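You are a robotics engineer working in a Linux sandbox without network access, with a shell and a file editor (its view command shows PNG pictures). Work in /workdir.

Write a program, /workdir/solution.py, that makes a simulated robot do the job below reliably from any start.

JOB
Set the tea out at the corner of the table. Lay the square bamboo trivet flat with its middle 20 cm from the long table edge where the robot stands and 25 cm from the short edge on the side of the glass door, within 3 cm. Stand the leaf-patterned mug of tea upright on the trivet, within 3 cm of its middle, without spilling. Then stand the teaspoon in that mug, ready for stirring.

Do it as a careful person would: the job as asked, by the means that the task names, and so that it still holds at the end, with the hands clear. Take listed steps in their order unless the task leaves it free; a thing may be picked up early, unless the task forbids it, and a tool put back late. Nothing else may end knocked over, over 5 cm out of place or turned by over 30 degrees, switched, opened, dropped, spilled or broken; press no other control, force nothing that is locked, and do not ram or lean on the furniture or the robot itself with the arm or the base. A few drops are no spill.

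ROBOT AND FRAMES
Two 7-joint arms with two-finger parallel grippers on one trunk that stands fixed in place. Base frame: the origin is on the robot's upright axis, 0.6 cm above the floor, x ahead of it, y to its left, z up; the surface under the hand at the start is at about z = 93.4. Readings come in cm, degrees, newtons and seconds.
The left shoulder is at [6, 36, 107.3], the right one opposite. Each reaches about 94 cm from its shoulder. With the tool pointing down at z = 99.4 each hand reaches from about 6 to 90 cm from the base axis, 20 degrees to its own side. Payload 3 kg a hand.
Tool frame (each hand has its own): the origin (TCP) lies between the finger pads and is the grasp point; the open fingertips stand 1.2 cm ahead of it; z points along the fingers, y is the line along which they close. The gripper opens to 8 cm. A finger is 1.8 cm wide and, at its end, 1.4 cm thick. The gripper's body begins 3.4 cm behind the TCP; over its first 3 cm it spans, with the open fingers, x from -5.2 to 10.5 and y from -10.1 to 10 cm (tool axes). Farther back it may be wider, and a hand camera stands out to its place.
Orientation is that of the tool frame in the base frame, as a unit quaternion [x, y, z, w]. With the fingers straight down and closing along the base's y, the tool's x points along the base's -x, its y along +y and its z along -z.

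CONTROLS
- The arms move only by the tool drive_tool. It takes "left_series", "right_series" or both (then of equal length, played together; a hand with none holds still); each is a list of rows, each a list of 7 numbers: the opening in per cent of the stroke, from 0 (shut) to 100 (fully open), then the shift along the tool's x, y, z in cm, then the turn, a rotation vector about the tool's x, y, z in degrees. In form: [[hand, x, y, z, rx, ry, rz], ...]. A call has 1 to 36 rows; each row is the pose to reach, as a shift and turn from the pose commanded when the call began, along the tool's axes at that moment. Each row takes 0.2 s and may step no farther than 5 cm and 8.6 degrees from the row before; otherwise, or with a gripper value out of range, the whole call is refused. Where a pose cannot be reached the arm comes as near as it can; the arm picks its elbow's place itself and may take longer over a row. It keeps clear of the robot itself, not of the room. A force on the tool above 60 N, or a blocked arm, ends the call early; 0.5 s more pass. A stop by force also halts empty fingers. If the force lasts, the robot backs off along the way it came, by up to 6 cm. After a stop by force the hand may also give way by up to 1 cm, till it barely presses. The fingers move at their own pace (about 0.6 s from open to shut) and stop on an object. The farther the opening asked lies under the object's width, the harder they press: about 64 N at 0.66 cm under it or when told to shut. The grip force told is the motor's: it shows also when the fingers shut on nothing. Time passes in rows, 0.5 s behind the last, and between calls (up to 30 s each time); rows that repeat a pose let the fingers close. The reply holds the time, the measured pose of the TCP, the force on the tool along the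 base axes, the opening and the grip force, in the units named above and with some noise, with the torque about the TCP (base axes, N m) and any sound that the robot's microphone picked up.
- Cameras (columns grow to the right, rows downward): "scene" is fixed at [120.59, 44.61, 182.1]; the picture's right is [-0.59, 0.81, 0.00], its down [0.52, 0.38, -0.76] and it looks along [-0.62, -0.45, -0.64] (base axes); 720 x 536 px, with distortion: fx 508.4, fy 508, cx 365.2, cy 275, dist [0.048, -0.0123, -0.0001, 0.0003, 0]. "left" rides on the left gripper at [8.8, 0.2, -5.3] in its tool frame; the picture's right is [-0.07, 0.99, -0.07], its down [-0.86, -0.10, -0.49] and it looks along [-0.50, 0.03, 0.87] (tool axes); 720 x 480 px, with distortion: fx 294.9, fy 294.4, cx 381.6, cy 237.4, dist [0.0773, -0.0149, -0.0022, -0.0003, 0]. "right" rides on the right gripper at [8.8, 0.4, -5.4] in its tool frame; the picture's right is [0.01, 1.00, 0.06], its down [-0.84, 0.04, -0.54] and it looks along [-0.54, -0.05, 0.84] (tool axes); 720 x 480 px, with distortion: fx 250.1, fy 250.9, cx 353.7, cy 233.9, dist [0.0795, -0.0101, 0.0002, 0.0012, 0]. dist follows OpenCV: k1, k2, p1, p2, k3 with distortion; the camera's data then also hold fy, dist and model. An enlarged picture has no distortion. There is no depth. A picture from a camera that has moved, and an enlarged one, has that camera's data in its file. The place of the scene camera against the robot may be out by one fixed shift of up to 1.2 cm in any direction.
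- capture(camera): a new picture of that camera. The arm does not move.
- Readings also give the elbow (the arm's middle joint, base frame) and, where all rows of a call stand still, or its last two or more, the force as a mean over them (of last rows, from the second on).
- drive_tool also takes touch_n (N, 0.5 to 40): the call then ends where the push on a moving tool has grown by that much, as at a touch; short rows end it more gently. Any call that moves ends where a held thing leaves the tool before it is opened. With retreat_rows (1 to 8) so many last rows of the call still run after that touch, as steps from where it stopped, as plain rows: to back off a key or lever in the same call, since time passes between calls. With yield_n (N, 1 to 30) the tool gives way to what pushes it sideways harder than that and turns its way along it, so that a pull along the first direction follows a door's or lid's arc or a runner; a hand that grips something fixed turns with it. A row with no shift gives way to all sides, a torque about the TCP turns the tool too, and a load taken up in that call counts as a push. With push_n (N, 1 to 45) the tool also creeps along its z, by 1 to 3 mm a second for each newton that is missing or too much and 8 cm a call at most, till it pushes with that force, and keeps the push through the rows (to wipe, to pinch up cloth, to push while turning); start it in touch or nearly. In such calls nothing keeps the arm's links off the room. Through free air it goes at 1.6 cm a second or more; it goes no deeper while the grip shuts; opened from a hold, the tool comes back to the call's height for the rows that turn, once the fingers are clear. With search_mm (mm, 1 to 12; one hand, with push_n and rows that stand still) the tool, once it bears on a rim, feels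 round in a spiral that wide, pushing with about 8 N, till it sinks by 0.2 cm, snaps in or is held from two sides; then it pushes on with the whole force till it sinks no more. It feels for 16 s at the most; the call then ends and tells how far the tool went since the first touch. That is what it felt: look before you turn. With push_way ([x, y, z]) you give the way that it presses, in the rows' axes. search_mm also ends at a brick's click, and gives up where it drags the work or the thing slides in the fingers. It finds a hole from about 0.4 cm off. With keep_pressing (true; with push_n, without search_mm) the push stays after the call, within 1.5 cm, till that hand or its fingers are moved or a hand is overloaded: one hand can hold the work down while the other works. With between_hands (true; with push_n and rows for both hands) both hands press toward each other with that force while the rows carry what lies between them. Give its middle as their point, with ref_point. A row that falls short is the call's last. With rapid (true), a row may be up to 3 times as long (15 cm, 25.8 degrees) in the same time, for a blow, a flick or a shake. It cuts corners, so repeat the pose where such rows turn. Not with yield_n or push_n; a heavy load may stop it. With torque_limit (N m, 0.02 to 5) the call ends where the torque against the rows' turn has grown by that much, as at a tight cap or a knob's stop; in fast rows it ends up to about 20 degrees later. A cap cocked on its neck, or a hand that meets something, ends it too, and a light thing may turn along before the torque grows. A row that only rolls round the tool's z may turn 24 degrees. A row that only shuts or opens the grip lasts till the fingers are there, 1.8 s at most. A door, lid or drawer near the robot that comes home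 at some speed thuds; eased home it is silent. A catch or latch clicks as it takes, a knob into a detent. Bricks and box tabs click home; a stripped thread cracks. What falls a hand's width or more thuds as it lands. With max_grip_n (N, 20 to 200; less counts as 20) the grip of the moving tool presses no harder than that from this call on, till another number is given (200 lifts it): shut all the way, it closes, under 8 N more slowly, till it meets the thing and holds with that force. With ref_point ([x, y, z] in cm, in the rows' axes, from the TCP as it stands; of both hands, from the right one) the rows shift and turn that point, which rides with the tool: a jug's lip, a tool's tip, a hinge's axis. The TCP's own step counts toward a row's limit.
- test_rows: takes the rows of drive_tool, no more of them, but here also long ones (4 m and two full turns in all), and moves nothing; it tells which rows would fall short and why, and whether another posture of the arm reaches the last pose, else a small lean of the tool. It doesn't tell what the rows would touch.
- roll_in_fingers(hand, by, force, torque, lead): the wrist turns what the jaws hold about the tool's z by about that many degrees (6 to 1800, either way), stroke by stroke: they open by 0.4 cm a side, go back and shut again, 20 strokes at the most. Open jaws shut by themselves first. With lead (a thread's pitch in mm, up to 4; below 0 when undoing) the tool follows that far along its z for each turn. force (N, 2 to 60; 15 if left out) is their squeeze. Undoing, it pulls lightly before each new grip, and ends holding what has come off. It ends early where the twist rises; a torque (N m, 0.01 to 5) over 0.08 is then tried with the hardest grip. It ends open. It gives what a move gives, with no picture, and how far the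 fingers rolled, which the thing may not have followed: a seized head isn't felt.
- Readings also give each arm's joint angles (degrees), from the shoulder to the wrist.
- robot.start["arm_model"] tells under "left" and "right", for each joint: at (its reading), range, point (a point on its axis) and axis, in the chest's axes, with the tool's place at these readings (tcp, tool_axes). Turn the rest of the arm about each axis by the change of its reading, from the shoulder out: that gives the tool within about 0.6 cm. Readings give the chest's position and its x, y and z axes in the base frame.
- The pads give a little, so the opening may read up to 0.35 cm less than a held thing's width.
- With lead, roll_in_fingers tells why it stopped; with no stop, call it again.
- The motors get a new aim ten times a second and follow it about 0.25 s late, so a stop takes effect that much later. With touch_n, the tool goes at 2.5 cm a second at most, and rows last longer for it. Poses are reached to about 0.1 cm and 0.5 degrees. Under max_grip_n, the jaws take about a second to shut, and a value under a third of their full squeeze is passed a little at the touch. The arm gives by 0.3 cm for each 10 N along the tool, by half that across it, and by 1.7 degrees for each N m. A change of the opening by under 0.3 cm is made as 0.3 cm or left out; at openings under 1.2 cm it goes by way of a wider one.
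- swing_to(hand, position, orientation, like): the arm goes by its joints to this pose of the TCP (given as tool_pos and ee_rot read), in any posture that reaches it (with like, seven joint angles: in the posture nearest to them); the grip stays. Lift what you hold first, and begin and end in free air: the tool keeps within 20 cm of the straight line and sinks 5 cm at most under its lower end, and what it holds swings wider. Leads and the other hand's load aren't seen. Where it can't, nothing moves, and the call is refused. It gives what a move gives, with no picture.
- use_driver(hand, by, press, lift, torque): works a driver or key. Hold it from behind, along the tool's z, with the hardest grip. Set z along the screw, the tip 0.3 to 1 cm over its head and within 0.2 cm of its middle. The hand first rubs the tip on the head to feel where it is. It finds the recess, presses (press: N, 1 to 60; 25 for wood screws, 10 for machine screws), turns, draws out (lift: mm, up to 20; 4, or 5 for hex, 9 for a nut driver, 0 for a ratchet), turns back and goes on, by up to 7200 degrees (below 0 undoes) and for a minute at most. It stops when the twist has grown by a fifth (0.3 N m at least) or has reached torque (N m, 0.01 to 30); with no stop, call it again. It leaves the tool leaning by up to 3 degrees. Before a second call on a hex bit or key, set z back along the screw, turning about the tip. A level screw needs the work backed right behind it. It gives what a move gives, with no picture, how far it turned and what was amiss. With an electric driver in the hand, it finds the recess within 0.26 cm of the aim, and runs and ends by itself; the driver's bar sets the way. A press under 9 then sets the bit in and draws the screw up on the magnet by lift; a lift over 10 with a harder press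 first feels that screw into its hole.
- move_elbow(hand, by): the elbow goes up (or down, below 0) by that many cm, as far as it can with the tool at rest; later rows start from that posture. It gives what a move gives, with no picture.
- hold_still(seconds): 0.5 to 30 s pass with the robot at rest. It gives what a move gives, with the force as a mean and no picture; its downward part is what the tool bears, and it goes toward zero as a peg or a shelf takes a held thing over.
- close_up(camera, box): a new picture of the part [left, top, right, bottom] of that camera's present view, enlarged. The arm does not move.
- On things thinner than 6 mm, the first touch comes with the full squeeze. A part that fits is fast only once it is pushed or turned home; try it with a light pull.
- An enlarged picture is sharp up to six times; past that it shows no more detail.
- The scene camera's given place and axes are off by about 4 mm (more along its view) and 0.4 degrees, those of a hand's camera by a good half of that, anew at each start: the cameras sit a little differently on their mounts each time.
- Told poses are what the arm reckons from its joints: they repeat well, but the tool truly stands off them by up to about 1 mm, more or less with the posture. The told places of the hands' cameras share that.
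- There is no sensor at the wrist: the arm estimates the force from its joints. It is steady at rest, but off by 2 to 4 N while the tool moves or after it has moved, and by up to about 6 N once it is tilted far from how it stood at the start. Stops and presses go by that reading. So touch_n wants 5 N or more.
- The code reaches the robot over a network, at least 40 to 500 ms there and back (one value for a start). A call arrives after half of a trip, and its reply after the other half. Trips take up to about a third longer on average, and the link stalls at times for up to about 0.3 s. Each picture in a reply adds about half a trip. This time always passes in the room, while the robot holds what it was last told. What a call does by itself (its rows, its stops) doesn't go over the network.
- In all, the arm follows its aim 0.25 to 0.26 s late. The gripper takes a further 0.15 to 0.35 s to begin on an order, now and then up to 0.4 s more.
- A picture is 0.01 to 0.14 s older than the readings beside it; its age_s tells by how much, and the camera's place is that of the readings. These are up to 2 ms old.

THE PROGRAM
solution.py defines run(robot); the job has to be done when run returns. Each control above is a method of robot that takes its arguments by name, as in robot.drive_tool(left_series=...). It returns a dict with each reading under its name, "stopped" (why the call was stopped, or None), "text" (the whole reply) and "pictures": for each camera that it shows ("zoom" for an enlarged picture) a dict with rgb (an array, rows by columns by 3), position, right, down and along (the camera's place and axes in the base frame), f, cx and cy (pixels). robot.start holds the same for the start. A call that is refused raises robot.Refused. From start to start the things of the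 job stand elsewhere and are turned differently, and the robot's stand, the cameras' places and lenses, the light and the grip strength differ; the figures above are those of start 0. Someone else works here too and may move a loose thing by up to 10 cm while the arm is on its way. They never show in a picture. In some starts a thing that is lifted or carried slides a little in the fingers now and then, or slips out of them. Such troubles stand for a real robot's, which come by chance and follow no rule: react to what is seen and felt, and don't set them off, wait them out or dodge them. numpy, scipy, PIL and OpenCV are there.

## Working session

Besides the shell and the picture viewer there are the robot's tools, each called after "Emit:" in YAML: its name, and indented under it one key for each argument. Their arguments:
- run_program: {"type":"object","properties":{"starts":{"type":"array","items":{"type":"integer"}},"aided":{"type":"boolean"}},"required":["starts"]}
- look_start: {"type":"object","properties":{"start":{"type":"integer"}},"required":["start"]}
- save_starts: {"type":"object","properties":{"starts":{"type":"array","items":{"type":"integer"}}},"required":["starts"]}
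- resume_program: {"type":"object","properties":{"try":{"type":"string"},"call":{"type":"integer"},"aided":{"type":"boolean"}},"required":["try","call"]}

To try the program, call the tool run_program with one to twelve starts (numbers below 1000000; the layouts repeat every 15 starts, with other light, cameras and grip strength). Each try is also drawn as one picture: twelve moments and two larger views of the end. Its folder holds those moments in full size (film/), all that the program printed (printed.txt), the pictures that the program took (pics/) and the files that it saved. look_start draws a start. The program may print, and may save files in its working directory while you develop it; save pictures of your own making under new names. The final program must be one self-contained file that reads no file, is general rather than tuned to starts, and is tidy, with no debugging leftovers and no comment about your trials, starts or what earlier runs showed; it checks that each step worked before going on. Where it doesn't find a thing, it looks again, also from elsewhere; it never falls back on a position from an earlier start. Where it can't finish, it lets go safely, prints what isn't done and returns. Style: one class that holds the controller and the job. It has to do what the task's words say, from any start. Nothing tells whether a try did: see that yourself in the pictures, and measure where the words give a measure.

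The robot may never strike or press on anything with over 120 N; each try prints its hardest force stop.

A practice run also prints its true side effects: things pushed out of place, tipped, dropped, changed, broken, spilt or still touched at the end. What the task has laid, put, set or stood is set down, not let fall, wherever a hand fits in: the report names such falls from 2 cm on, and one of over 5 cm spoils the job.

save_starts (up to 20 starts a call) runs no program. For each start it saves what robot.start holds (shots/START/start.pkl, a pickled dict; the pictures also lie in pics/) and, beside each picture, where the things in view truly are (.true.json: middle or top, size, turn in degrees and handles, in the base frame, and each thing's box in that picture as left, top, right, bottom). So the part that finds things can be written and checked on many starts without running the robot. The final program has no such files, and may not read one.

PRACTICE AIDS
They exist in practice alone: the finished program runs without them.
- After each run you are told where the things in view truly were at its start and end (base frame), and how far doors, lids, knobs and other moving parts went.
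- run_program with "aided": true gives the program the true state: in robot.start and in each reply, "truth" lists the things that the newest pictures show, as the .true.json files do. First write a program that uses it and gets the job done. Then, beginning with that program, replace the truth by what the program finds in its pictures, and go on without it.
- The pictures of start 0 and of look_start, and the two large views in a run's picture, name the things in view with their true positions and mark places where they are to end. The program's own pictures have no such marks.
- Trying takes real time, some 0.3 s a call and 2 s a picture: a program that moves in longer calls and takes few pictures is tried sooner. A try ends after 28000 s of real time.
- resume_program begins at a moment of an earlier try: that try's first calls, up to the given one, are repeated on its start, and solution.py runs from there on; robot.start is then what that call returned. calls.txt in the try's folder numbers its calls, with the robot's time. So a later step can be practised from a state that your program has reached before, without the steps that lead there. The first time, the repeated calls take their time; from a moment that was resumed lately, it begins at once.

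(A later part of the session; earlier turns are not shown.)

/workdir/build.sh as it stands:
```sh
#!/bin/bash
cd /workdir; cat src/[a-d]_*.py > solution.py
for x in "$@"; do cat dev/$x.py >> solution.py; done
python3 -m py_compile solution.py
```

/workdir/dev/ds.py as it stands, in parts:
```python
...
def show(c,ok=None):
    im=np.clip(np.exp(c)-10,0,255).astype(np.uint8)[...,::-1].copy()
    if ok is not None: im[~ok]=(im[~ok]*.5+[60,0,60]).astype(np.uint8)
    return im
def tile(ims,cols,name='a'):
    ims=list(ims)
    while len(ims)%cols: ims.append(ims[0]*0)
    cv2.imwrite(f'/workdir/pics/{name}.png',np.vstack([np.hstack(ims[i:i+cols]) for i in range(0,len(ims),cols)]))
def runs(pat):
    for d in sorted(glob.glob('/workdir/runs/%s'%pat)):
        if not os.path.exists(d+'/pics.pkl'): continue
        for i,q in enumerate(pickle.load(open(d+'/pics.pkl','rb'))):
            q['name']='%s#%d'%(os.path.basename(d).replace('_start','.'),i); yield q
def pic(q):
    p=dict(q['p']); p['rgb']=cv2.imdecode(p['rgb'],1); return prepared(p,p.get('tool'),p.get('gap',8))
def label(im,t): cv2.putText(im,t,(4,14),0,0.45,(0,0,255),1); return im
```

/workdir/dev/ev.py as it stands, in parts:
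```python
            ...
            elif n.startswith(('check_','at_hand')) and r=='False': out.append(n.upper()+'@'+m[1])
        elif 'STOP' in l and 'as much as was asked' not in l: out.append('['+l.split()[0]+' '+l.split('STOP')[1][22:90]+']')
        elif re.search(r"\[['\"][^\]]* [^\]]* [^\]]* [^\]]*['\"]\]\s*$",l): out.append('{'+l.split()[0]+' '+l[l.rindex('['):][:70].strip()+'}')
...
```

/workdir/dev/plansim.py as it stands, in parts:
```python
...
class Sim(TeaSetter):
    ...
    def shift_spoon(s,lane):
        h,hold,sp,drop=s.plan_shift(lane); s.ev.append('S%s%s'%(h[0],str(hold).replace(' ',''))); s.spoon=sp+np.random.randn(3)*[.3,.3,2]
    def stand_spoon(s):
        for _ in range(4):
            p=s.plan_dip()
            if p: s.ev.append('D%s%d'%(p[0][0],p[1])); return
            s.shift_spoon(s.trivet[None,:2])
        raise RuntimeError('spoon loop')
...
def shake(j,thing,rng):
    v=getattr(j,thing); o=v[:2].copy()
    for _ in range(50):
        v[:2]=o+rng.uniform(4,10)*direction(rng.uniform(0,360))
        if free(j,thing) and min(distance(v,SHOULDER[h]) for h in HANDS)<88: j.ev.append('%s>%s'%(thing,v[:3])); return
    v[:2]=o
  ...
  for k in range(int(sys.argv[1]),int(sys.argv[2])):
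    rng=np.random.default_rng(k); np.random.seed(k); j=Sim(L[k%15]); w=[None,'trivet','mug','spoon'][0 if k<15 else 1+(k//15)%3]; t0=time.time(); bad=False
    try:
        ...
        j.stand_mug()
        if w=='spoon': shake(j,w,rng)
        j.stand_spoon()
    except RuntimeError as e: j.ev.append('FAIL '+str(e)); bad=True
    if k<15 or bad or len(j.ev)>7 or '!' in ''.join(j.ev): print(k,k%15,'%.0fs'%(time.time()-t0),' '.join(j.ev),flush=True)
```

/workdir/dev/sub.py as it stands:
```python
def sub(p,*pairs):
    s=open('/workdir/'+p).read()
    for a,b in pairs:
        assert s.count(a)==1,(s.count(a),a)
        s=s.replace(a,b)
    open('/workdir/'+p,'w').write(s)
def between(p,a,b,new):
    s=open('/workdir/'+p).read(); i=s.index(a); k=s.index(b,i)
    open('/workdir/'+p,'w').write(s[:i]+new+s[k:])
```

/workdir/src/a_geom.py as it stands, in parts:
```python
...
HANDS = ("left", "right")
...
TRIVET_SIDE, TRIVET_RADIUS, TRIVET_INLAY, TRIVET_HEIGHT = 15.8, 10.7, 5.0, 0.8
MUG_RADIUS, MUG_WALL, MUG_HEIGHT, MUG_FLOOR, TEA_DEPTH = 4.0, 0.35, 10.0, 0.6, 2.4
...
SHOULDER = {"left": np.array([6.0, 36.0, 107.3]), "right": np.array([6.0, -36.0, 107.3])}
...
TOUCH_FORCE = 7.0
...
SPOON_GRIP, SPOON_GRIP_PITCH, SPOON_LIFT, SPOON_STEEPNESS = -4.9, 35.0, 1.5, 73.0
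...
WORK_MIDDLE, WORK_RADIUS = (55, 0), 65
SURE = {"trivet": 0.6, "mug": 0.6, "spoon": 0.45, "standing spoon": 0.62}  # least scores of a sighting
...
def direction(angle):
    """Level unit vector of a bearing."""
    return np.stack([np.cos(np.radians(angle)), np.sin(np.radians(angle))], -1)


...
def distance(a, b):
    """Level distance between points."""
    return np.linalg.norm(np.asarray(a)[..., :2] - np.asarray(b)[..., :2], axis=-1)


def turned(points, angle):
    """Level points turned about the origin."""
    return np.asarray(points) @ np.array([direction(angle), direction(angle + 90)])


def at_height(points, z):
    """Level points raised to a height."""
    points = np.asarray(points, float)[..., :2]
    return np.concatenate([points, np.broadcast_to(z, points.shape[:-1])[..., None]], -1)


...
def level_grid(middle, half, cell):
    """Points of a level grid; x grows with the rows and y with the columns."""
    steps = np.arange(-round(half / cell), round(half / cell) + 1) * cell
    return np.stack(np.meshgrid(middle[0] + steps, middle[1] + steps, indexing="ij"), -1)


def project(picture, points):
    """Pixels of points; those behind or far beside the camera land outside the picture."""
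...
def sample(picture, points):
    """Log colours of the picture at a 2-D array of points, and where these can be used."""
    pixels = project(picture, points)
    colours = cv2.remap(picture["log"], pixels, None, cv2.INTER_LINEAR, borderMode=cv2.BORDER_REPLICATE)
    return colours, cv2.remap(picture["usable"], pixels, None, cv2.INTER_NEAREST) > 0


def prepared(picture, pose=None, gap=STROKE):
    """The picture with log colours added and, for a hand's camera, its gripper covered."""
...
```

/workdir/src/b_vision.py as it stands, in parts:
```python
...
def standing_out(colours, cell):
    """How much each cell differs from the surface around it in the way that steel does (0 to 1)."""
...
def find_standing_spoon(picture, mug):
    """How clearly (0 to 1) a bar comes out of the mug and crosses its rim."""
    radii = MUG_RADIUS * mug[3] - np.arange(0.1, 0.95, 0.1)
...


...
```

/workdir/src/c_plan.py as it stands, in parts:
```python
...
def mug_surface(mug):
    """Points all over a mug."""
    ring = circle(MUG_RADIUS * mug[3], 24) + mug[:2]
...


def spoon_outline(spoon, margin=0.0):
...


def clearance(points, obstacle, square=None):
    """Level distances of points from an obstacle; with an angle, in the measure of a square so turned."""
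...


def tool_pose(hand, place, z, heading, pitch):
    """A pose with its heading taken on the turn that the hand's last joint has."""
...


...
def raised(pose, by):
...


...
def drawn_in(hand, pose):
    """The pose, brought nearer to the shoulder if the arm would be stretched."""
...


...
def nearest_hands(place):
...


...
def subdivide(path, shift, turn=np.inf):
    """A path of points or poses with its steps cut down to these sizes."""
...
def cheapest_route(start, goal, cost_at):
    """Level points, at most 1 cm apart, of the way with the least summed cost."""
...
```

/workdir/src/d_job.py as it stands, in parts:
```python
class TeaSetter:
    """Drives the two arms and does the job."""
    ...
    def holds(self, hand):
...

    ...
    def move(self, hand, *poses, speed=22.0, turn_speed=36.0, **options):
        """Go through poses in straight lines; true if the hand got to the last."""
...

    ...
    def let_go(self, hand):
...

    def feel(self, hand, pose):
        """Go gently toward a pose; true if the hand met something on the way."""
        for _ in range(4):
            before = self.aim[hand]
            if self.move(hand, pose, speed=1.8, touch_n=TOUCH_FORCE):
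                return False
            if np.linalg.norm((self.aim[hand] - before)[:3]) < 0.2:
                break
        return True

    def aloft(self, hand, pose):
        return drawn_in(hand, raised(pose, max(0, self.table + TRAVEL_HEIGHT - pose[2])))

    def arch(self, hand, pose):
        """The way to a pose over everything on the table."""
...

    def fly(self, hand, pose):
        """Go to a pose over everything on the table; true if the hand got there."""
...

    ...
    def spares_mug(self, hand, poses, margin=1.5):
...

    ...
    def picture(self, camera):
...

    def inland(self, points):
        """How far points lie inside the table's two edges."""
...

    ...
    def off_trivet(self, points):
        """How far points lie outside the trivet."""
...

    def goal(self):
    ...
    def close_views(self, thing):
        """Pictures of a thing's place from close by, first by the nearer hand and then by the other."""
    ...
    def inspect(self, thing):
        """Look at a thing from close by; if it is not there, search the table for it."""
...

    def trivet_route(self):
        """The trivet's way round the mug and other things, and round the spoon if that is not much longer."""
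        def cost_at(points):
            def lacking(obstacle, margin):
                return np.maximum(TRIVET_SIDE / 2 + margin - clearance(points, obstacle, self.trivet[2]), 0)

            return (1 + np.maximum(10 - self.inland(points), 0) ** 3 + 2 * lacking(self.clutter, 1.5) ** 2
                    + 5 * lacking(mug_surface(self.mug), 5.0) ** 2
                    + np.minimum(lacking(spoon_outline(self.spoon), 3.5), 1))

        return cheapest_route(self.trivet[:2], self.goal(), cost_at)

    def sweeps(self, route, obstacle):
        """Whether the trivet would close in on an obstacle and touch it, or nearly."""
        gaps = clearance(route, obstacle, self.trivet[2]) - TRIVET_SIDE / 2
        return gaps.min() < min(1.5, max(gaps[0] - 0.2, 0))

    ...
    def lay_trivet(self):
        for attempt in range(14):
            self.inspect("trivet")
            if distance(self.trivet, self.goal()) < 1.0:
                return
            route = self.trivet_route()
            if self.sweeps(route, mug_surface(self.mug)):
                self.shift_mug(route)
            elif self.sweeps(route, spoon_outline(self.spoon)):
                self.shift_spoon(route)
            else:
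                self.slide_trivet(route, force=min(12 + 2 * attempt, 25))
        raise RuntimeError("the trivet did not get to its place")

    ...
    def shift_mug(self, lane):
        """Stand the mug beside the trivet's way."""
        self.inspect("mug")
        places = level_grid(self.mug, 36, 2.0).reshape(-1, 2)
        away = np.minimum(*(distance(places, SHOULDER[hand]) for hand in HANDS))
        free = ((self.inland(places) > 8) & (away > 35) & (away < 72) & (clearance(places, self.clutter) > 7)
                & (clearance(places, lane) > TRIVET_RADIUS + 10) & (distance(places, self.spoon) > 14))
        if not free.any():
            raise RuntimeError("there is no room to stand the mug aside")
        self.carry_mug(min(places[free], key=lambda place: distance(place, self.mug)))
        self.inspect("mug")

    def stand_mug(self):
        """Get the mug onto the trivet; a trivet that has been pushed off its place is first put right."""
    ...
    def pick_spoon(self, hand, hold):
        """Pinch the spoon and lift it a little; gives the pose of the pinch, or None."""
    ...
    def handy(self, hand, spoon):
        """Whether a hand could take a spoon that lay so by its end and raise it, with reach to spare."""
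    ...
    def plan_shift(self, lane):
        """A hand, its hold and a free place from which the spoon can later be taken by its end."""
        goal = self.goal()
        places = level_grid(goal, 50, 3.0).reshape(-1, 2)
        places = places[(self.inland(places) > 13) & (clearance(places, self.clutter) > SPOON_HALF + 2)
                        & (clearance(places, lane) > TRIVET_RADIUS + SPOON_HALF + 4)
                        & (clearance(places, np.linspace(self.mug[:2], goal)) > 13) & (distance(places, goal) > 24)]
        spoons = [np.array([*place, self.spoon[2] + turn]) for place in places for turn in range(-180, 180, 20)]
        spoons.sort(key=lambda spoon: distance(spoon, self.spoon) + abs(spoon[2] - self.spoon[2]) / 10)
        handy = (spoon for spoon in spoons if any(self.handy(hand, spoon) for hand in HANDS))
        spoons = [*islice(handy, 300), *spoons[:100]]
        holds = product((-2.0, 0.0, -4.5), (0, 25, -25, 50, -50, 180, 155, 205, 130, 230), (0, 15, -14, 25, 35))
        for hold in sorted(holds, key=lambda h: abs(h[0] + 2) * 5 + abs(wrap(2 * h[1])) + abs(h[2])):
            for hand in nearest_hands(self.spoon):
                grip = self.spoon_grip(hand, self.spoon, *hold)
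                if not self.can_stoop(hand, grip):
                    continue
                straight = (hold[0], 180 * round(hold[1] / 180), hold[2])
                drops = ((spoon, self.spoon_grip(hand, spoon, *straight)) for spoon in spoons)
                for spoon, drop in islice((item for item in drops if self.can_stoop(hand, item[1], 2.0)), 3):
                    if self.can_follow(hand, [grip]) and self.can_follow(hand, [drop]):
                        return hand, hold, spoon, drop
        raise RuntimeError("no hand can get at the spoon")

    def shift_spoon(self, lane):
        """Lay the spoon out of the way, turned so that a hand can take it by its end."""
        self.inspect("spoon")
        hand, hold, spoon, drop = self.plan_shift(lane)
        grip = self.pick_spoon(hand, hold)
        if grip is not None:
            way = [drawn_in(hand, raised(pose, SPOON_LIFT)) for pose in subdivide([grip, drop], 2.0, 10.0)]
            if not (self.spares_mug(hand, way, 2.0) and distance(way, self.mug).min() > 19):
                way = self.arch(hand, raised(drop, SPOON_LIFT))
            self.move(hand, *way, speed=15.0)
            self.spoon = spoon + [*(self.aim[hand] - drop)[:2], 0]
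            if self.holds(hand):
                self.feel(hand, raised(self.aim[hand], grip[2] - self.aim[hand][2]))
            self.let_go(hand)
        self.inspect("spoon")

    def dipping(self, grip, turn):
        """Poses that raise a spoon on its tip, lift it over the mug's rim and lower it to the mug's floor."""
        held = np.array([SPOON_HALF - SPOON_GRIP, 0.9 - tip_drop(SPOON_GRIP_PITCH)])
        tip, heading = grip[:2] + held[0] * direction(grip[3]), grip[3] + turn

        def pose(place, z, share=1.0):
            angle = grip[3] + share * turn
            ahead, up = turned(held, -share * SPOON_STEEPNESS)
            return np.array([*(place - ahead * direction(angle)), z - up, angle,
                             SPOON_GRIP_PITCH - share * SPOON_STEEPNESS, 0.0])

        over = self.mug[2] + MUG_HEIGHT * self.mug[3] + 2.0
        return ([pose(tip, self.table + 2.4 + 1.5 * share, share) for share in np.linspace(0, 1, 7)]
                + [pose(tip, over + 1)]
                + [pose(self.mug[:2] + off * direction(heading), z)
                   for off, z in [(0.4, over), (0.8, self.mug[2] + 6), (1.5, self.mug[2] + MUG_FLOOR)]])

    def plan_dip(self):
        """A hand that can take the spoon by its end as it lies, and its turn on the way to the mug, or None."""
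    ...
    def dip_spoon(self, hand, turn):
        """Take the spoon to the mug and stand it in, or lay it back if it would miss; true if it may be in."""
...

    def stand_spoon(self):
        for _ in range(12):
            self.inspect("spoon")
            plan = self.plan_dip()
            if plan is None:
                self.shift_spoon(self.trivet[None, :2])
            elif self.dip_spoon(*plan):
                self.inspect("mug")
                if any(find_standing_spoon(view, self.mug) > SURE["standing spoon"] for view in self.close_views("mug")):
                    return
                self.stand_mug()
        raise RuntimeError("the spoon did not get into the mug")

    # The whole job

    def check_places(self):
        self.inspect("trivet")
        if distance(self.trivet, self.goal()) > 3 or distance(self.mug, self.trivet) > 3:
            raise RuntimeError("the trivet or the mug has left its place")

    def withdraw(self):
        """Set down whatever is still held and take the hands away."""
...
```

```bash
cd /workdir && cat > dev/pinch.py <<'E'
import re,glob,sys
for pat in sys.argv[1:]:
  for f in sorted(glob.glob('/workdir/runs/%s_*/log.txt'%pat)):
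    L=open(f).read().split('\n'); z=float(re.search(r'foot_|table ([\d.]+)',"\n".join(L[-4:]))[1]); out=[]
    for i,l in enumerate(L):
        m=re.search(r'pick_spoon \((\w+), (.*)\) -> (.*)',l)
        if not m: continue
        D=[x for x in L[max(0,i-7):i] if 'HELD tea' in x]
        if not D: out.append('[miss]'); continue
        g=re.search(r'gap ([\d.]+) ([\d.]+) HELD teaspoon \[.*\] tilt (\d+)',D[0]); s='%s gap%s %.0fN t%s'%(m[2].replace(' ','').replace('.00',''),g[1],float(g[2]),g[3])
        k=L.index(D[0]); t0=float(L[k+1].split()[0])
        for x in L[k:]:
            if 'left the tool' in x: s+=' LOST t%.0f z%.0f'%(float(x.split()[0])-t0+.2*int(re.search(r'row (\d+)',x)[1]),float(re.search(r', ([\d.]+)\] F',x)[1])-z); break
            if ' drive ' in x and float(re.search(r'gap ([\d.]+)',x)[1])>2: break
        out.append('['+s+']')
    print(f.split('/')[-2].replace('_start','.'),' '.join(out))
E
python3 dev/pinch.py 009 012 017
```

```text
009.30 [miss] [miss] [miss] [miss] [miss] [miss] [miss] [miss]
009.31 [miss] [miss] [miss] [miss] [miss] [miss] [miss] [miss]
009.32 [miss] [miss] [miss] [miss] [miss] [miss] [miss] [miss]
009.33 [miss] [miss] [miss] [miss] [miss] [miss] [miss] [miss]
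009.36 [miss] [miss] [miss] [miss] [miss] [miss] [miss] [miss]
009.37 [miss] [miss] [miss] [miss] [miss] [miss] [miss] [miss] [miss] [miss]
009.38 [miss] [miss] [miss] [miss] [miss] [miss] [miss] [miss] [miss]
009.39 
009.40 [miss] [miss] [miss] [miss] [miss] [miss] [miss] [miss]
009.41 [miss] [miss] [miss] [miss] [miss] [miss] [miss] [miss]
009.42 [miss] [miss] [miss] [miss] [miss] [miss] [miss] [miss]
009.43 
012.30 
012.31 
012.32 [(-2,0,0) gap0.67 20N t1] [(-4.90,0,35) gap0.78 20N t0]
012.33 
012.34 
012.35 [miss] [(-2,0,0) gap0.59 36N t13 LOST t3 z18] [(-2,0,-14) gap0.66 36N t176] [(-4.90,0,35) gap0.94 36N t176 LOST t8 z25]
012.36 [(-4.90,0,35) gap0.74 65N t1]
012.37 [(-2,0,0) gap0.67 24N t1 LOST t1 z3] [(-2,0,0) gap0.43 24N t72]
017.30 [(-2,0,0) gap0.59 62N t0] [(-4.90,0,35) gap0.73 62N t6]
017.31 [(-2,180,25) gap0.61 52N t3] [(-4.90,0,35) gap0.75 52N t6]
017.33 [(-2,180,35) gap0.6 64N t6] [(-4.90,0,35) gap0.72 64N t1]
017.34 [(-2,0,0) gap0.66 23N t1 LOST t1 z3] [(-2,0,0) gap0.66 23N t5] [(-4.90,0,35) gap0.82 23N t5 LOST t4 z8]
017.37 [(-2,0,0) gap0.67 24N t0] [(-4.90,0,35) gap0.83 24N t0]
017.38 [miss] [(-2,0,0) gap0.65 24N t0] [(-2,0,0) gap0.68 24N t0] [(-4.90,0,35) gap0.83 24N t0]
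017.39 
017.40 [(-2,0,0) gap0.62 32N t1] [(-4.90,0,35) gap0.77 32N t1]
017.41 [(-2,0,0) gap0.65 36N t1] [(-4.90,0,35) gap0.8 36N t0]
017.42 [(-4.90,0,35) gap0.73 61N t1 LOST t8 z25]
017.43 [miss]
017.44 [(-4.90,0,35) gap0.78 32N t0]
```

```bash
cd /workdir && cat > dev/x_stop.py <<'E'


def run(robot):
    j=TeaSetter(robot); h='right'; j.table=94.46; sp=np.array([58.9,-7.7,-24.])
    ims=[]
    pose=tool_pose(h,sp[:2]+ -8*direction(sp[2]+90),j.table+6.5,sp[2]-90,-42)
    print(j.fly(h,pose))
    p=j.picture(h)
    a,z=np.meshgrid(np.arange(-8.5,8.5,.015),np.arange(3,-1.5,-.015))
    pts=at_height(sp[:2]+a[...,None]*direction(sp[2]),j.table+z)
    px=project(p,pts).reshape(-1,2); box=[*px.min(0).clip(0).astype(int).tolist(),*px.max(0).astype(int).tolist()]; print(box)
    q=prepared(robot.close_up(camera=h,box=box)['pictures']['zoom'])
    im=np.clip(np.exp(sample(q,pts)[0])-10,0,255).astype(np.uint8)[...,::-1].copy()
    for k in range(-8,9): cv2.line(im,(int((k+8.5)/.015),290),(int((k+8.5)/.015),300),(0,0,255)); cv2.putText(im,str(k),(int((k+8.5)/.015),285),0,.5,(0,0,255))
    for k in(0,1): im[int((3-k)/.015),::6]=(0,0,255)
    cv2.imwrite('side.png',im)
    j.move(h,raised(pose,12))
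E
./build.sh x_stop
```

```text
(no output)
```

Emit:
resume_program:
  try: "017_start34"
  call: 35

```text
start 34: the program ran to its end; ended at 88 s after 4 calls; force stops 0; side effects: none; picture: runs/019_start34/film.png
truly, at the start (base frame, cm): bamboo trivet middle [46.0, 8.6, 94.8], turned -84.0 degrees; table's near right corner top [36.7, -3.5, 94.4], turned -90.0 degrees; leaf-patterned mug middle [78.7, -8.7, 99.4], turned -77.0 degrees; bamboo trivet top [46.0, 8.6, 95.2], turned -82.0 degrees; teaspoon middle [58.9, -7.7, 95.1], turned -24.0 degrees; leaf mug top [79.1, -10.3, 95.0], turned -77.0 degrees; paper napkin middle [70.9, 38.0, 94.5], its own corners [[60.1, 45.6, 94.6], [58.7, 33.2, 94.5], [81.7, 30.5, 94.5], [83.2, 42.9, 94.5]], 100% lying open
truly, at the end (base frame, cm): bamboo trivet middle [42.4, -8.5, 94.8], turned -84.0 degrees; table's near right corner top [36.7, -3.5, 94.4], turned -90.0 degrees; leaf-patterned mug middle [78.7, -8.7, 99.4], turned -77.0 degrees; bamboo trivet top [42.4, -8.5, 95.2], turned -82.0 degrees; teaspoon middle [58.9, -7.7, 95.1], turned -24.0 degrees; leaf mug top [79.1, -10.3, 95.0], turned -77.0 degrees
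True
[215, 227, 476, 310]
```

View /workdir/runs/019_start34/side.png

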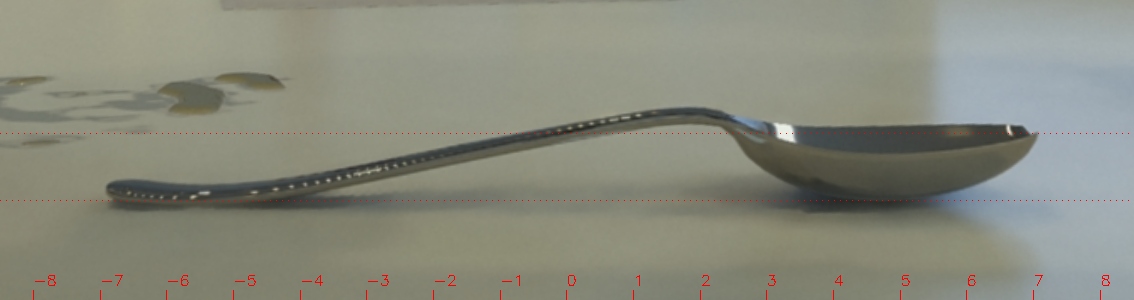

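```bash
cd /workdir/dev && python3 - <<'E'
from sub import *
between('src/d_job.py','    def feel(','    def aloft','''    def feel(self, hand, pose):
        """Go gently toward a pose; true if the hand was stopped twice at the same place on the way."""
        stop = np.full(3, np.inf)
        for _ in range(5):
            if self.move(hand, pose, speed=1.8, touch_n=TOUCH_FORCE):
                return False
            if np.linalg.norm(self.aim[hand][:3] - stop) < 0.2:
                break
            stop = self.aim[hand][:3]
        return True

''')
between('src/d_job.py','    def trivet_route','    def sweeps','''    def trivet_route(self, spoon_cost):
        """The trivet's way round the mug and other things, and round the spoon if that is worth its cost."""
        def cost_at(points):
            def lacking(obstacle, margin):
                return np.maximum(TRIVET_SIDE / 2 + margin - clearance(points, obstacle, self.trivet[2]), 0)

            return (1 + np.maximum(10 - self.inland(points), 0) ** 3 + 2 * lacking(self.clutter, 1.5) ** 2
                    + 5 * lacking(mug_surface(self.mug), 5.0) ** 2
                    + spoon_cost * np.minimum(lacking(spoon_outline(self.spoon), 3.5), 1))

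        return cheapest_route(self.trivet[:2], self.goal(), cost_at)

''')
sub('src/d_job.py',
("route = self.trivet_route()\n","route = self.trivet_route(spoon_cost=1.0)\n"),
("                self.shift_spoon(route)\n","                self.shift_spoon(self.trivet_route(spoon_cost=0.0))\n"),
('''        """Stand the mug beside the trivet's way."""''','''        """Stand the mug on the table, clear of a lane."""'''),
('''                & (clearance(places, lane) > TRIVET_RADIUS + 10) & (distance(places, self.spoon) > 14))''',
 '''                & (clearance(places, lane) > TRIVET_RADIUS + 10) & (distance(places, self.spoon) > 14)
                & (self.off_trivet(places) > MUG_RADIUS + 3))'''),
("places = level_grid(goal, 50, 3.0).reshape(-1, 2)","places = level_grid(WORK_MIDDLE, WORK_RADIUS, 3.0).reshape(-1, 2)"),
('''        handy = (spoon for spoon in spoons if any(self.handy(hand, spoon) for hand in HANDS))
        spoons = [*islice(handy, 300), *spoons[:100]]
''','''        spoons = list(islice((spoon for spoon in spoons if any(self.handy(hand, spoon) for hand in HANDS)), 300))
'''),
('''                        return hand, hold, spoon, drop
        raise RuntimeError("no hand can get at the spoon")
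''','''                        return hand, hold, spoon, drop
        return None
'''))
between('src/d_job.py','    def shift_spoon','    def dipping','''    def shift_spoon(self, lane):
        """Lay the spoon clear of a lane, turned so that a hand can take it by its end."""
        self.inspect("spoon")
        plan = self.plan_shift(lane)
        if plan is None:
            access = np.linspace(self.spoon[:2], SHOULDER[nearest_hands(self.spoon)[0]][:2])
            if clearance(self.mug, access) > 19:
                raise RuntimeError("no hand can get at the spoon")
            self.shift_mug(access)
            self.shift_spoon(lane)
            return
        hand, hold, spoon, drop = plan
        grip = self.pick_spoon(hand, hold)
        if grip is not None:
            way = [drawn_in(hand, raised(pose, SPOON_LIFT)) for pose in subdivide([grip, drop], 2.0, 10.0)]
            if self.spares_mug(hand, way, 2.0) and distance(way, self.mug).min() > 19:
                self.move(hand, *way, speed=15.0)
            if self.holds(hand) and np.abs(self.aim[hand] - way[-1]).max() > 2:
                self.move(hand, *self.arch(hand, way[-1]), speed=15.0)
            self.spoon = spoon + [*(self.aim[hand] - drop)[:2], 0]
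            if self.holds(hand):
                self.feel(hand, raised(self.aim[hand], grip[2] - self.aim[hand][2]))
            self.let_go(hand)
        self.inspect("spoon")

''')
between('src/d_job.py','    def stand_spoon','    # The whole job','''    def spoon_stands(self):
        self.inspect("mug")
        return any(find_standing_spoon(view, self.mug) > SURE["standing spoon"] for view in self.close_views("mug"))

    def stand_spoon(self):
        for _ in range(12):
            if distance(self.mug, self.trivet) > 2.5:
                self.stand_mug()
            self.inspect("spoon")
            plan = self.plan_dip()
            if plan is None:
                self.shift_spoon(self.trivet[None, :2])
            elif self.dip_spoon(*plan) and self.spoon_stands():
                return
        raise RuntimeError("the spoon did not get into the mug")

''')
sub('dev/plansim.py',("""        h,hold,sp,drop=s.plan_shift(lane); s.ev""","""        plan=s.plan_shift(lane)
        if plan is None:
            access = np.linspace(s.spoon[:2], SHOULDER[nearest_hands(s.spoon)[0]][:2])
            if clearance(s.mug, access) > 19: raise RuntimeError("no hand can get at the spoon")
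            s.shift_mug(access); return s.shift_spoon(lane)
        h,hold,sp,drop=plan; s.ev"""),
("            p=s.plan_dip()\n","            if distance(s.mug,s.trivet)>2.5: s.stand_mug()\n            p=s.plan_dip()\n"),
("        if w=='spoon': shake(j,w,rng)\n","        if w=='spoon':\n            j.spoon[2]+=rng.uniform(-30,30)\n            if k>=1000: j.spoon=np.r_[j.mug[:2]+rng.uniform(18,30)*direction(rng.uniform(-60,120)),rng.uniform(0,360)]\n            shake(j,w,rng)\n"),
("1+(k//15)%3]; t0","3 if k>=1000 else 1+(k//15)%3]; t0"))
E
export OMP_NUM_THREADS=1 OPENBLAS_NUM_THREADS=1; (timeout 550 sh -c 'python3 plansim.py 0 120; python3 plansim.py 279 280; python3 plansim.py 369 370' > /tmp/p1.txt 2>&1 & timeout 550 python3 plansim.py 1000 1075 > /tmp/p2.txt 2>&1; wait); cat /tmp/p1.txt /tmp/p2.txt | cut -c1-200; cd ..; ./build.sh logwrap
```

```text
0 0 3s Tl68/68p25 Mr56p-30 Sl(-2.0,0,0) Dl0
1 1 4s Tl28/28 Mr40p0 Sl(-2.0,0,0) Dl-15
2 2 5s Tl53/53p25 Sl(-2.0,0,0) Mr54p-20 Dl-30
3 3 3s Tl49/49 Mr25p0 Sr(0.0,0,-14) Dl0
4 4 3s Tl23/23 Sr(-2.0,0,0) Mr39p0 Dl-15
5 5 3s Sr(-2.0,0,0) Tr58/58 Mr41p0 Dr0
6 6 0s Tl53/53 Mr28p0 Dr60
7 7 3s Sr(-2.0,0,0) Tl76/76p25 Mr24p0 Dr0
8 8 2s Sl(-2.0,0,0) Tr62/62 Mr43p0 Dl-30
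9 9 3s Sl(-2.0,180,0) Tl71/71 Mr49p-10 Dl-60
10 10 4s Sr(-2.0,0,0) Tl78/78 Mr45p0 Dr0
11 11 1s Mr12p0 Tr46/46 Mr25p0 Dl-30
12 12 0s Tl82/82 Ml55p-10 Dr15
13 13 3s Tr60/60 Mr19p0 Sr(-2.0,0,0) Dr0
14 14 0s Tl75/75 Mr34p0 Dr-45
```

Emit:
run_program:
  starts: [34,35,39,42,43,45,46,47,48,49,50,51]
  aided: true

```text
start 34: the program ran to its end; ended at 260 s after 125 calls; force stops 0; side effects: none; picture: runs/020_start34/film.png
truly, at the start (base frame, cm): bamboo trivet middle [46.0, 8.6, 94.8], turned -84.0 degrees; table's near right corner top [36.7, -3.5, 94.4], turned -90.0 degrees; leaf-patterned mug middle [78.7, -8.7, 99.4], turned -77.0 degrees; bamboo trivet top [46.0, 8.6, 95.2], turned -82.0 degrees; teaspoon middle [58.9, -7.7, 95.1], turned -24.0 degrees; leaf mug top [79.1, -10.3, 95.0], turned -77.0 degrees; paper napkin middle [70.9, 38.0, 94.5], its own corners [[60.1, 45.6, 94.6], [58.7, 33.2, 94.5], [81.7, 30.5, 94.5], [83.2, 42.9, 94.5]], 100% lying open
truly, at the end (base frame, cm): bamboo trivet middle [42.5, -8.6, 94.8], turned -84.0 degrees; table's near right corner top [36.7, -3.5, 94.4], turned -90.0 degrees; leaf-patterned mug middle [42.1, -7.2, 100.2], turned -77.0 degrees; bamboo trivet top [42.5, -8.6, 95.2], turned -82.0 degrees; teaspoon middle [41.9, -9.4, 101.8], turned 65.0 degrees; leaf mug top [42.4, -8.8, 95.8], turned -77.0 degrees

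start 35: the program ran to its end; ended at 295 s after 155 calls; force stops 0; side effects: none; picture: runs/020_start35/film.png
truly, at the start (base frame, cm): bamboo trivet middle [32.8, 25.4, 94.0], turned 125.0 degrees; table's near right corner top [33.9, -22.4, 93.6], turned -88.0 degrees; leaf-patterned mug middle [53.3, 0.7, 98.6], turned -86.0 degrees; bamboo trivet top [32.8, 25.4, 94.4], turned 127.0 degrees; teaspoon middle [34.9, -4.0, 94.3], turned -173.0 degrees; paper napkin middle [66.6, 20.3, 93.7], its own corners [[55.5, 27.5, 93.8], [54.5, 15.0, 93.7], [77.7, 13.2, 93.7], [78.7, 25.6, 93.7]], 100% lying open
truly, at the end (base frame, cm): bamboo trivet middle [40.1, -27.1, 94.0], turned 125.0 degrees; table's near right corner top [33.9, -22.4, 93.6], turned -88.0 degrees; leaf-patterned mug middle [40.2, -25.7, 99.4], turned -91.0 degrees; bamboo trivet top [40.1, -27.1, 94.4], turned 127.0 degrees; teaspoon middle [41.7, -29.0, 101.4], turned 127.0 degrees; leaf mug top [40.2, -27.4, 95.0], turned -91.0 degrees

start 39: the program ran to its end; ended at 586 s after 317 calls; force stops 0; side effects: none; picture: runs/020_start39/film.png
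truly, at the start (base frame, cm): bamboo trivet middle [39.8, 32.7, 94.5], turned 42.0 degrees; table's near right corner top [36.8, -23.7, 94.1], turned -94.0 degrees; leaf-patterned mug middle [87.7, -34.9, 99.1], turned -103.0 degrees; bamboo trivet top [39.8, 32.7, 94.8], turned 44.0 degrees; teaspoon middle [38.2, 3.5, 94.8], turned -78.0 degrees; leaf mug top [87.4, -36.6, 94.7], turned -103.0 degrees; paper napkin middle [74.1, 15.1, 94.1], its own corners [[63.9, 23.4, 94.2], [61.5, 11.2, 94.1], [84.3, 6.7, 94.1], [86.7, 19.0, 94.1]], 100% lying open
truly, at the end (base frame, cm): bamboo trivet middle [42.5, -29.0, 94.5], turned 42.0 degrees; table's near right corner top [36.8, -23.7, 94.1], turned -94.0 degrees; leaf-patterned mug middle [43.0, -27.5, 99.9], turned -105.0 degrees; teaspoon middle [63.1, 35.5, 94.8], turned -106.0 degrees
truly, parts that move: near cable flap turns from 0 (shut) to 100 (open) degrees: -0 at the start, -0 to -0 on the way, -0 at the end; far cable flap turns from 0 (shut) to 100 (open) degrees: -0 at the start, -0 to -0 on the way, -0 at the end
Not done: standing the spoon in the mug, confirming that all is in place (the spoon did not get into the mug).

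start 42: the program ran to its end; ended at 302 s after 147 calls; force stops 0; side effects: none; picture: runs/020_start42/film.png
truly, at the start (base frame, cm): bamboo trivet middle [53.2, 46.8, 93.9], turned 164.0 degrees; table's near right corner top [34.9, -15.5, 93.5], turned -85.0 degrees; leaf-patterned mug middle [80.6, 6.0, 98.5], turned -104.0 degrees; bamboo trivet top [53.2, 46.8, 94.2], turned 166.0 degrees; teaspoon middle [60.9, -4.1, 94.2], turned 119.0 degrees; leaf mug top [80.2, 4.4, 94.1], turned -104.0 degrees; paper napkin middle [66.1, 28.4, 93.5], its own corners [[54.7, 35.1, 93.6], [54.2, 22.7, 93.5], [77.4, 21.7, 93.5], [77.9, 34.2, 93.5]], 100% lying open
truly, at the end (base frame, cm): bamboo trivet middle [40.8, -20.1, 93.9], turned 164.0 degrees; table's near right corner top [34.9, -15.5, 93.5], turned -85.0 degrees; leaf-patterned mug middle [41.7, -19.9, 99.3], turned -118.0 degrees; teaspoon middle [40.9, -20.8, 100.7], turned -95.0 degrees; leaf mug top [40.9, -21.4, 94.9], turned -118.0 degrees
truly, parts that move: near cable flap turns from 0 (shut) to 100 (open) degrees: -0 at the start, -0 to -0 on the way, -0 at the end; far cable flap turns from 0 (shut) to 100 (open) degrees: -0 at the start, -0 to -0 on the way, -0 at the end

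start 43: the program ran to its end; ended at 192 s after 98 calls; force stops 0; side effects: none; picture: runs/020_start43/film.png
truly, at the start (base frame, cm): bamboo trivet middle [39.8, 24.3, 94.1], turned 152.0 degrees; table's near right corner top [41.8, -23.0, 93.7], turned -93.0 degrees; leaf-patterned mug middle [64.7, -26.4, 98.7], turned -93.0 degrees; bamboo trivet top [39.8, 24.3, 94.4], turned 154.0 degrees; teaspoon middle [78.2, -15.8, 94.4], turned -150.0 degrees; leaf mug top [64.6, -28.1, 94.3], turned -93.0 degrees; paper napkin middle [78.6, 16.3, 93.7], its own corners [[68.3, 24.5, 93.8], [66.1, 12.2, 93.7], [88.9, 8.1, 93.7], [91.1, 20.4, 93.7]], 100% lying open
truly, at the end (base frame, cm): bamboo trivet middle [47.2, -27.6, 94.1], turned 152.0 degrees; table's near right corner top [41.8, -23.0, 93.7], turned -93.0 degrees; leaf-patterned mug middle [46.8, -26.2, 99.5], turned -90.0 degrees; bamboo trivet top [47.2, -27.6, 94.4], turned 154.0 degrees; teaspoon middle [47.1, -27.3, 100.9], turned -113.0 degrees

start 45: the program ran to its end; ended at 535 s after 331 calls; force stops 0; side effects: none; picture: runs/020_start45/film.png
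truly, at the start (base frame, cm): bamboo trivet middle [37.4, 38.7, 93.8], turned -72.0 degrees; table's near right corner top [35.4, -18.7, 93.4], turned -89.0 degrees; leaf-patterned mug middle [92.3, -36.7, 98.4], turned -95.0 degrees; bamboo trivet top [37.4, 38.7, 94.1], turned -70.0 degrees; teaspoon middle [65.8, 4.0, 94.1], turned 149.0 degrees; leaf mug top [92.2, -38.4, 94.0], turned -95.0 degrees; paper napkin middle [69.0, 23.4, 93.5], its own corners [[58.0, 30.8, 93.6], [56.8, 18.3, 93.5], [79.9, 16.0, 93.4], [81.1, 28.5, 93.4]], 100% lying open
truly, at the end (base frame, cm): bamboo trivet middle [41.4, -22.7, 93.8], turned -71.0 degrees; table's near right corner top [35.4, -18.7, 93.4], turned -89.0 degrees; leaf-patterned mug middle [41.2, -21.3, 99.2], turned -81.0 degrees; bamboo trivet top [41.4, -22.7, 94.1], turned -69.0 degrees; teaspoon middle [51.0, -3.6, 94.1], turned -104.0 degrees; leaf mug top [41.4, -23.0, 94.8], turned -81.0 degrees
Not done: standing the spoon in the mug, confirming that all is in place (the spoon did not get into the mug).

start 46: the program ran to its end; ended at 222 s after 122 calls; force stops 0; side effects: none; picture: runs/020_start46/film.png
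truly, at the start (base frame, cm): bamboo trivet middle [54.9, 15.9, 94.9], turned 36.0 degrees; table's near right corner top [36.4, -2.1, 94.5], turned -93.0 degrees; leaf-patterned mug middle [76.3, -18.0, 99.5], turned -80.0 degrees; bamboo trivet top [54.9, 15.9, 95.2], turned 38.0 degrees; teaspoon middle [76.2, 4.3, 95.2], turned -147.0 degrees; leaf mug top [76.6, -19.6, 95.1], turned -80.0 degrees; paper napkin middle [72.7, 37.6, 94.5], its own corners [[62.3, 45.7, 94.6], [60.3, 33.4, 94.5], [83.1, 29.5, 94.5], [85.2, 41.9, 94.5]], 100% lying open
truly, at the end (base frame, cm): bamboo trivet middle [42.1, -7.3, 94.9], turned 36.0 degrees; table's near right corner top [36.4, -2.1, 94.5], turned -93.0 degrees; leaf-patterned mug middle [41.6, -5.9, 100.3], turned -79.0 degrees; bamboo trivet top [42.1, -7.3, 95.2], turned 38.0 degrees; teaspoon middle [42.7, -7.4, 101.7], turned -152.0 degrees; leaf mug top [42.0, -7.5, 95.9], turned -79.0 degrees

start 47: the program ran to its end; ended at 233 s after 112 calls; force stops 0; side effects: none; picture: runs/020_start47/film.png
truly, at the start (base frame, cm): bamboo trivet middle [41.0, 43.5, 93.6], turned -3.0 degrees; table's near right corner top [36.2, 2.2, 93.2], turned -83.0 degrees; leaf-patterned mug middle [87.1, -16.1, 98.2], turned -81.0 degrees; bamboo trivet top [41.0, 43.5, 94.0], turned -1.0 degrees; teaspoon middle [60.2, 1.8, 93.9], turned -125.0 degrees; leaf mug top [87.4, -17.8, 93.8], turned -81.0 degrees; paper napkin middle [65.5, 47.3, 93.3], its own corners [[53.9, 53.6, 93.4], [53.9, 41.1, 93.3], [77.1, 41.1, 93.3], [77.1, 53.6, 93.3]], 100% lying open
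truly, at the end (base frame, cm): bamboo trivet middle [43.0, -2.5, 93.6], turned -4.0 degrees; table's near right corner top [36.2, 2.2, 93.2], turned -83.0 degrees; leaf-patterned mug middle [44.1, -1.3, 99.0], turned -91.0 degrees; bamboo trivet top [43.0, -2.5, 94.0], turned -2.0 degrees; teaspoon middle [44.8, -3.0, 100.5], turned -148.0 degrees; leaf mug top [44.1, -3.0, 94.6], turned -91.0 degrees

start 48: the program ran to its end; ended at 195 s after 116 calls; force stops 0; side effects: none; picture: runs/020_start48/film.png
truly, at the start (base frame, cm): bamboo trivet middle [37.3, 24.9, 94.1], turned -81.0 degrees; table's near right corner top [41.5, -11.2, 93.7], turned -95.0 degrees; leaf-patterned mug middle [68.6, -22.4, 98.7], turned -96.0 degrees; bamboo trivet top [37.3, 24.9, 94.4], turned -79.0 degrees; teaspoon middle [80.6, -4.4, 94.4], turned 150.0 degrees; paper napkin middle [79.4, 27.0, 93.7], its own corners [[69.3, 35.5, 93.9], [66.7, 23.3, 93.7], [89.4, 18.5, 93.7], [92.0, 30.8, 93.7]], 100% lying open
truly, at the end (base frame, cm): bamboo trivet middle [46.9, -16.7, 94.1], turned -83.0 degrees; table's near right corner top [41.5, -11.2, 93.7], turned -95.0 degrees; leaf-patterned mug middle [46.9, -15.5, 99.5], turned -95.0 degrees; bamboo trivet top [46.9, -16.7, 94.4], turned -81.0 degrees; teaspoon middle [48.3, -17.9, 101.4], turned 152.0 degrees

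start 49: the program ran to its end; ended at 206 s after 106 calls; force stops 0; side effects: none; picture: runs/020_start49/film.png
truly, at the start (base frame, cm): bamboo trivet middle [46.0, 8.6, 94.8], turned -84.0 degrees; table's near right corner top [36.7, -3.5, 94.4], turned -90.0 degrees; leaf-patterned mug middle [78.7, -8.7, 99.4], turned -77.0 degrees; bamboo trivet top [46.0, 8.6, 95.2], turned -82.0 degrees; teaspoon middle [58.9, -7.7, 95.1], turned -24.0 degrees; leaf mug top [79.1, -10.3, 95.0], turned -77.0 degrees; paper napkin middle [70.9, 38.1, 94.5], its own corners [[60.1, 45.6, 94.6], [58.7, 33.2, 94.5], [81.7, 30.5, 94.5], [83.2, 42.9, 94.5]], 100% lying open
truly, at the end (base frame, cm): bamboo trivet middle [42.6, -8.4, 94.8], turned -84.0 degrees; table's near right corner top [36.7, -3.5, 94.4], turned -90.0 degrees; leaf-patterned mug middle [42.3, -6.6, 100.2], turned -81.0 degrees; bamboo trivet top [42.6, -8.4, 95.2], turned -82.0 degrees; teaspoon middle [43.1, -8.0, 101.6], turned -159.0 degrees; leaf mug top [42.5, -8.2, 95.8], turned -81.0 degrees

start 50: the program ran to its end; ended at 231 s after 104 calls; force stops 0; side effects: none; picture: runs/020_start50/film.png
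truly, at the start (base frame, cm): bamboo trivet middle [32.8, 25.4, 94.0], turned 125.0 degrees; leaf-patterned mug middle [53.3, 0.7, 98.6], turned -86.0 degrees; bamboo trivet top [32.8, 25.4, 94.4], turned 127.0 degrees; teaspoon middle [34.9, -4.0, 94.3], turned -173.0 degrees; leaf mug top [53.4, -1.0, 94.2], turned -86.0 degrees; paper napkin middle [66.6, 20.3, 93.7], its own corners [[55.5, 27.5, 93.8], [54.5, 15.0, 93.7], [77.7, 13.2, 93.7], [78.7, 25.6, 93.7]], 100% lying open
truly, at the end (base frame, cm): bamboo trivet middle [40.3, -27.5, 94.0], turned 125.0 degrees; table's near right corner top [33.9, -22.4, 93.6], turned -88.0 degrees; leaf-patterned mug middle [40.4, -26.4, 99.4], turned -87.0 degrees; bamboo trivet top [40.3, -27.5, 94.4], turned 127.0 degrees; teaspoon middle [41.6, -29.6, 101.5], turned 141.0 degrees; leaf mug top [40.5, -28.1, 95.0], turned -87.0 degrees

start 51: the program ran to its end; ended at 169 s after 81 calls; force stops 0; side effects: none; picture: runs/020_start51/film.png
truly, at the start (base frame, cm): bamboo trivet middle [48.6, 45.7, 94.8], turned -91.0 degrees; leaf-patterned mug middle [52.1, -19.9, 99.5], turned -89.0 degrees; bamboo trivet top [48.6, 45.7, 95.2], turned -89.0 degrees; teaspoon middle [64.3, 0.2, 95.2], turned 96.0 degrees; paper napkin middle [73.8, 43.0, 94.5], its own corners [[63.9, 51.7, 94.6], [61.1, 39.5, 94.5], [83.7, 34.3, 94.5], [86.5, 46.4, 94.5]], 100% lying open
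truly, at the end (base frame, cm): bamboo trivet middle [41.0, -0.1, 94.8], turned -91.0 degrees; table's near right corner top [35.1, 5.5, 94.4], turned -96.0 degrees; leaf-patterned mug middle [41.5, 1.9, 100.3], turned -95.0 degrees; teaspoon middle [41.9, -0.1, 101.7], turned 159.0 degrees
```

```bash
cd /workdir && sed -i "s/l.split('STOP')\[1\]\[22:90\]/l.split('STOP')[1][30:62]/" dev/ev.py && python3 dev/ev.py 020 | cut -c1-330; python3 dev/pinch.py 020 | cut -c1-200; grep -h -B1 "at_hand" runs/020*/log.txt | grep find_ | awk '{print $2,$4}' | tr -d '(,' | sort | awk '{a[$1]=a[$1]" "$2} END{for(k in a) print k,a[k]}'; grep -h find_standing runs/020*/log.txt | awk '{printf "%s ",$NF}'
```

```text
34 slide_trivet shift_spoon carry_mug MISS@195.2 shift_spoon dip:True
35 shift_spoon slide_trivet carry_mug [180.1 : the held thing left the tool; ] dip:False [203.5 : the held thing left the tool; ] dip:False [233.6 : the held thing left the tool; ] dip:False dip:True
39 MISS@74.0 shift_spoon shift_spoon slide_trivet carry_mug AT_HAND@247.6 dip:False AT_HAND@276.8 dip:False AT_HAND@306.7 dip:False AT_HAND@336.3 dip:False AT_HAND@365.7 dip:False AT_HAND@395.1 dip:False AT_HAND@424.5 dip:False AT_HAND@453.9 dip:False AT_HAND@483.5 dip:False AT_HAND@513.0 dip:False AT_HAND@542.4 dip:False AT_HAN
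42 slide_trivet carry_mug [163.7 ): the held thing left the tool;] dip:False [203.8 ): the held thing left the tool;] dip:False shift_spoon dip:True
43 slide_trivet carry_mug shift_spoon dip:True
45 slide_trivet slide_trivet carry_mug carry_mug shift_spoon MISS@213.8 dip:False [231.6 : the held thing left the tool; ] dip:False AT_HAND@259.7 dip:False AT_HAND@290.0 dip:False AT_HAND@323.2 dip:False AT_HAND@357.9 dip:False AT_HAND@391.1 dip:False AT_HAND@424.6 dip:False AT_HAND@458.1 dip:False AT_HAND@491.3 dip:False AT_HA
46 slide_trivet carry_mug shift_spoon AT_HAND@160.8 dip:False dip:True
47 slide_trivet MISS@111.9 shift_spoon carry_mug dip:True
48 AT_HAND@52.9 slide_trivet slide_trivet carry_mug shift_spoon dip:True
49 slide_trivet shift_spoon carry_mug dip:True
50 shift_spoon slide_trivet carry_mug dip:True
51 slide_trivet carry_mug dip:True
020.34 [(-2,0,0) gap0.66 23N t0] [miss] [(-4.90,0,35) gap0.79 24N t19]
020.35 [(-2,0,0) gap0.63 36N t1] [(-4.90,0,35) gap0.8 36N t1 LOST t4 z10] [(-4.90,0,35) gap0.77 36N t13 LOST t3 z6] [(-4.90,0,35) gap0.77 36N t0 LOST t9 z25] [(-4.90,0,35) gap0.94 36N t176]
020.39 [miss] [(-2,180,0) gap0.66 44N t1] [(-4.90,0,35) gap0.73 43N t0] [(-4.90,0,35) gap0.73 44N t0] [(-4.90,0,35) gap0.73 44N t1] [(-4.90,0,35) gap0.73 44N t0] [(-4.90,0,35) gap0.73 44N t0] [(-4.90,
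020.42 [(-4.90,0,35) gap0.75 61N t1 LOST t6 z17] [(-4.90,0,35) gap0.73 61N t5 LOST t6 z17] [(-2,0,0) gap0.57 61N t10] [(-4.90,0,35) gap0.77 61N t4]
020.43 [(-2,0,0) gap0.6 55N t0] [(-4.90,0,35) gap0.72 55N t0]
020.45 [(-2,0,0) gap0.61 48N t2] [miss] [(-4.90,0,35) gap0.74 48N t5 LOST t4 z14] [(-4.90,0,35) gap0.72 48N t18] [(-4.90,0,35) gap0.7 48N t12] [(-4.90,0,35) gap0.7 48N t12] [(-4.90,0,35) gap0.68 48N t
020.46 [(-2,0,0) gap0.59 54N t3] [(-4.90,0,35) gap0.53 54N t75] [(-4.90,0,35) gap0.66 54N t17]
020.47 [miss] [(-4.90,0,35) gap0.72 48N t18]
020.48 [(0,0,-14) gap0.52 20N t9] [(-4.90,0,35) gap0.76 20N t13]
020.49 [(-2,0,0) gap0.63 62N t1] [(-4.90,0,35) gap0.73 63N t1]
020.50 [(-2,0,0) gap0.61 48N t2] [(-4.90,0,35) gap0.72 48N t17]
020.51 [(-4.90,0,35) gap0.8 28N t0]
find_spoon  0.13 0.16 0.22 0.30 0.31 0.33 0.33 0.33 0.34 0.35 0.35 0.35 0.36 0.36 0.36 0.36 0.36 0.36 0.36 0.36 0.36 0.37 0.37 0.37 0.37 0.37 0.37 0.40 0.42 0.44 0.45 0.46 0.51 0.53 0.54 0.54 0.55 0.55
find_mug  0.63 0.93 0.93 0.93 0.94 0.94 0.94 0.95 0.95 0.96
find_trivet  0.43 0.53 0.56 0.59 0.60 0.64 0.64 0.64 0.64 0.64 0.70 0.70 0.72 0.73
0.74 0.87 0.87 0.85 0.87 0.86 0.87 0.85 0.65 0.80 
```

```bash
cd /workdir && for s in 39 45 46 48; do grep -m1 -B2 "at_hand.*False" runs/020_start$s/log.txt | sed 's/<function//' | cut -c1-230; done; cat > dev/v6.py <<'E'
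from ds import *
ims=[]
for s in(39,45,46,48,49,50,35):
  for q in runs('020_start%d'%s):
    if q['who'][-1]=='at_hand' and q['who'][-2]=='dip_spoon':
        p=pic(q); v=q['belief']['spoon']
        g=turned(level_grid((0,0),12,.08),v[2]+180)+v[:2]; c,ok=sample(p,at_height(g,q['table']+2.2)); f=standing_out(c,.08)*ok
        ims.append(label(cv2.resize(np.vstack([show(c,ok),cv2.cvtColor((f*255).astype(np.uint8),cv2.COLOR_GRAY2BGR)]),(200,400)),q['name'])); break
tile(ims,7)
E
cd dev; python3 v6.py
```

```text
 247.6   #113 PIC31 left at_hand trivet [42.5, -29.0, 94.5, 42.0, 0.0, 94.1, 94.9] mug [42.6, -29.2, 99.9, -105.0, 0.0, 94.9, 104.9] teaspoon [63.8, 35.5, 96.2, -116.0, 0.0, 95.5, 96.9]
 247.6 find_spoon  -> (0.35, [ 56.99  32.03 340.74])
 247.6 at_hand (left,  _wrap.<locals>.g at , [ 63.54  35.23 242.86], 95.61) -> False
 259.7   #166 PIC49 right at_hand trivet [41.4, -22.7, 93.8, -71.0, 0.0, 93.4, 94.2] mug [41.5, -23.0, 99.2, -81.0, 0.0, 94.2, 104.2] teaspoon [49.7, -2.7, 96.0, -113.0, 91.0, 93.7, 98.2]
 259.7 find_spoon  -> (0.22, [ 44.81  -5.32 327.49])
 259.7 at_hand (right,  _wrap.<locals>.g at , [ 49.44  -2.69 238.96], 94.91) -> False
 160.8   #88 PIC25 left at_hand trivet [42.1, -7.3, 94.9, 36.0, 0.0, 94.5, 95.3] mug [42.0, -7.6, 100.3, -79.0, 0.0, 95.3, 105.3] teaspoon [68.3, 15.5, 96.7, -141.0, 75.0, 95.1, 98.4]
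 160.8 find_spoon  -> (0.13, [ 62.14   2.57 149.05])
 160.8 at_hand (left,  _wrap.<locals>.g at , [ 61.04   9.39 217.08], 96.00) -> False
  52.9   #22 PIC6 left at_hand trivet [43.0, 20.3, 94.1, -83.0, 0.0, 93.7, 94.5] mug [68.5, -24.1, 98.7, -96.0, 0.0, 93.7, 103.7] teaspoon [80.6, -4.4, 94.4, 150.0, 0.0, 93.7, 95.1]
  52.9 find_trivet  -> (0.43, [42.1 20.7 10. ])
  52.9 at_hand (left,  _wrap.<locals>.g at , [37.  24.9 10. ], 93.73) -> False
```

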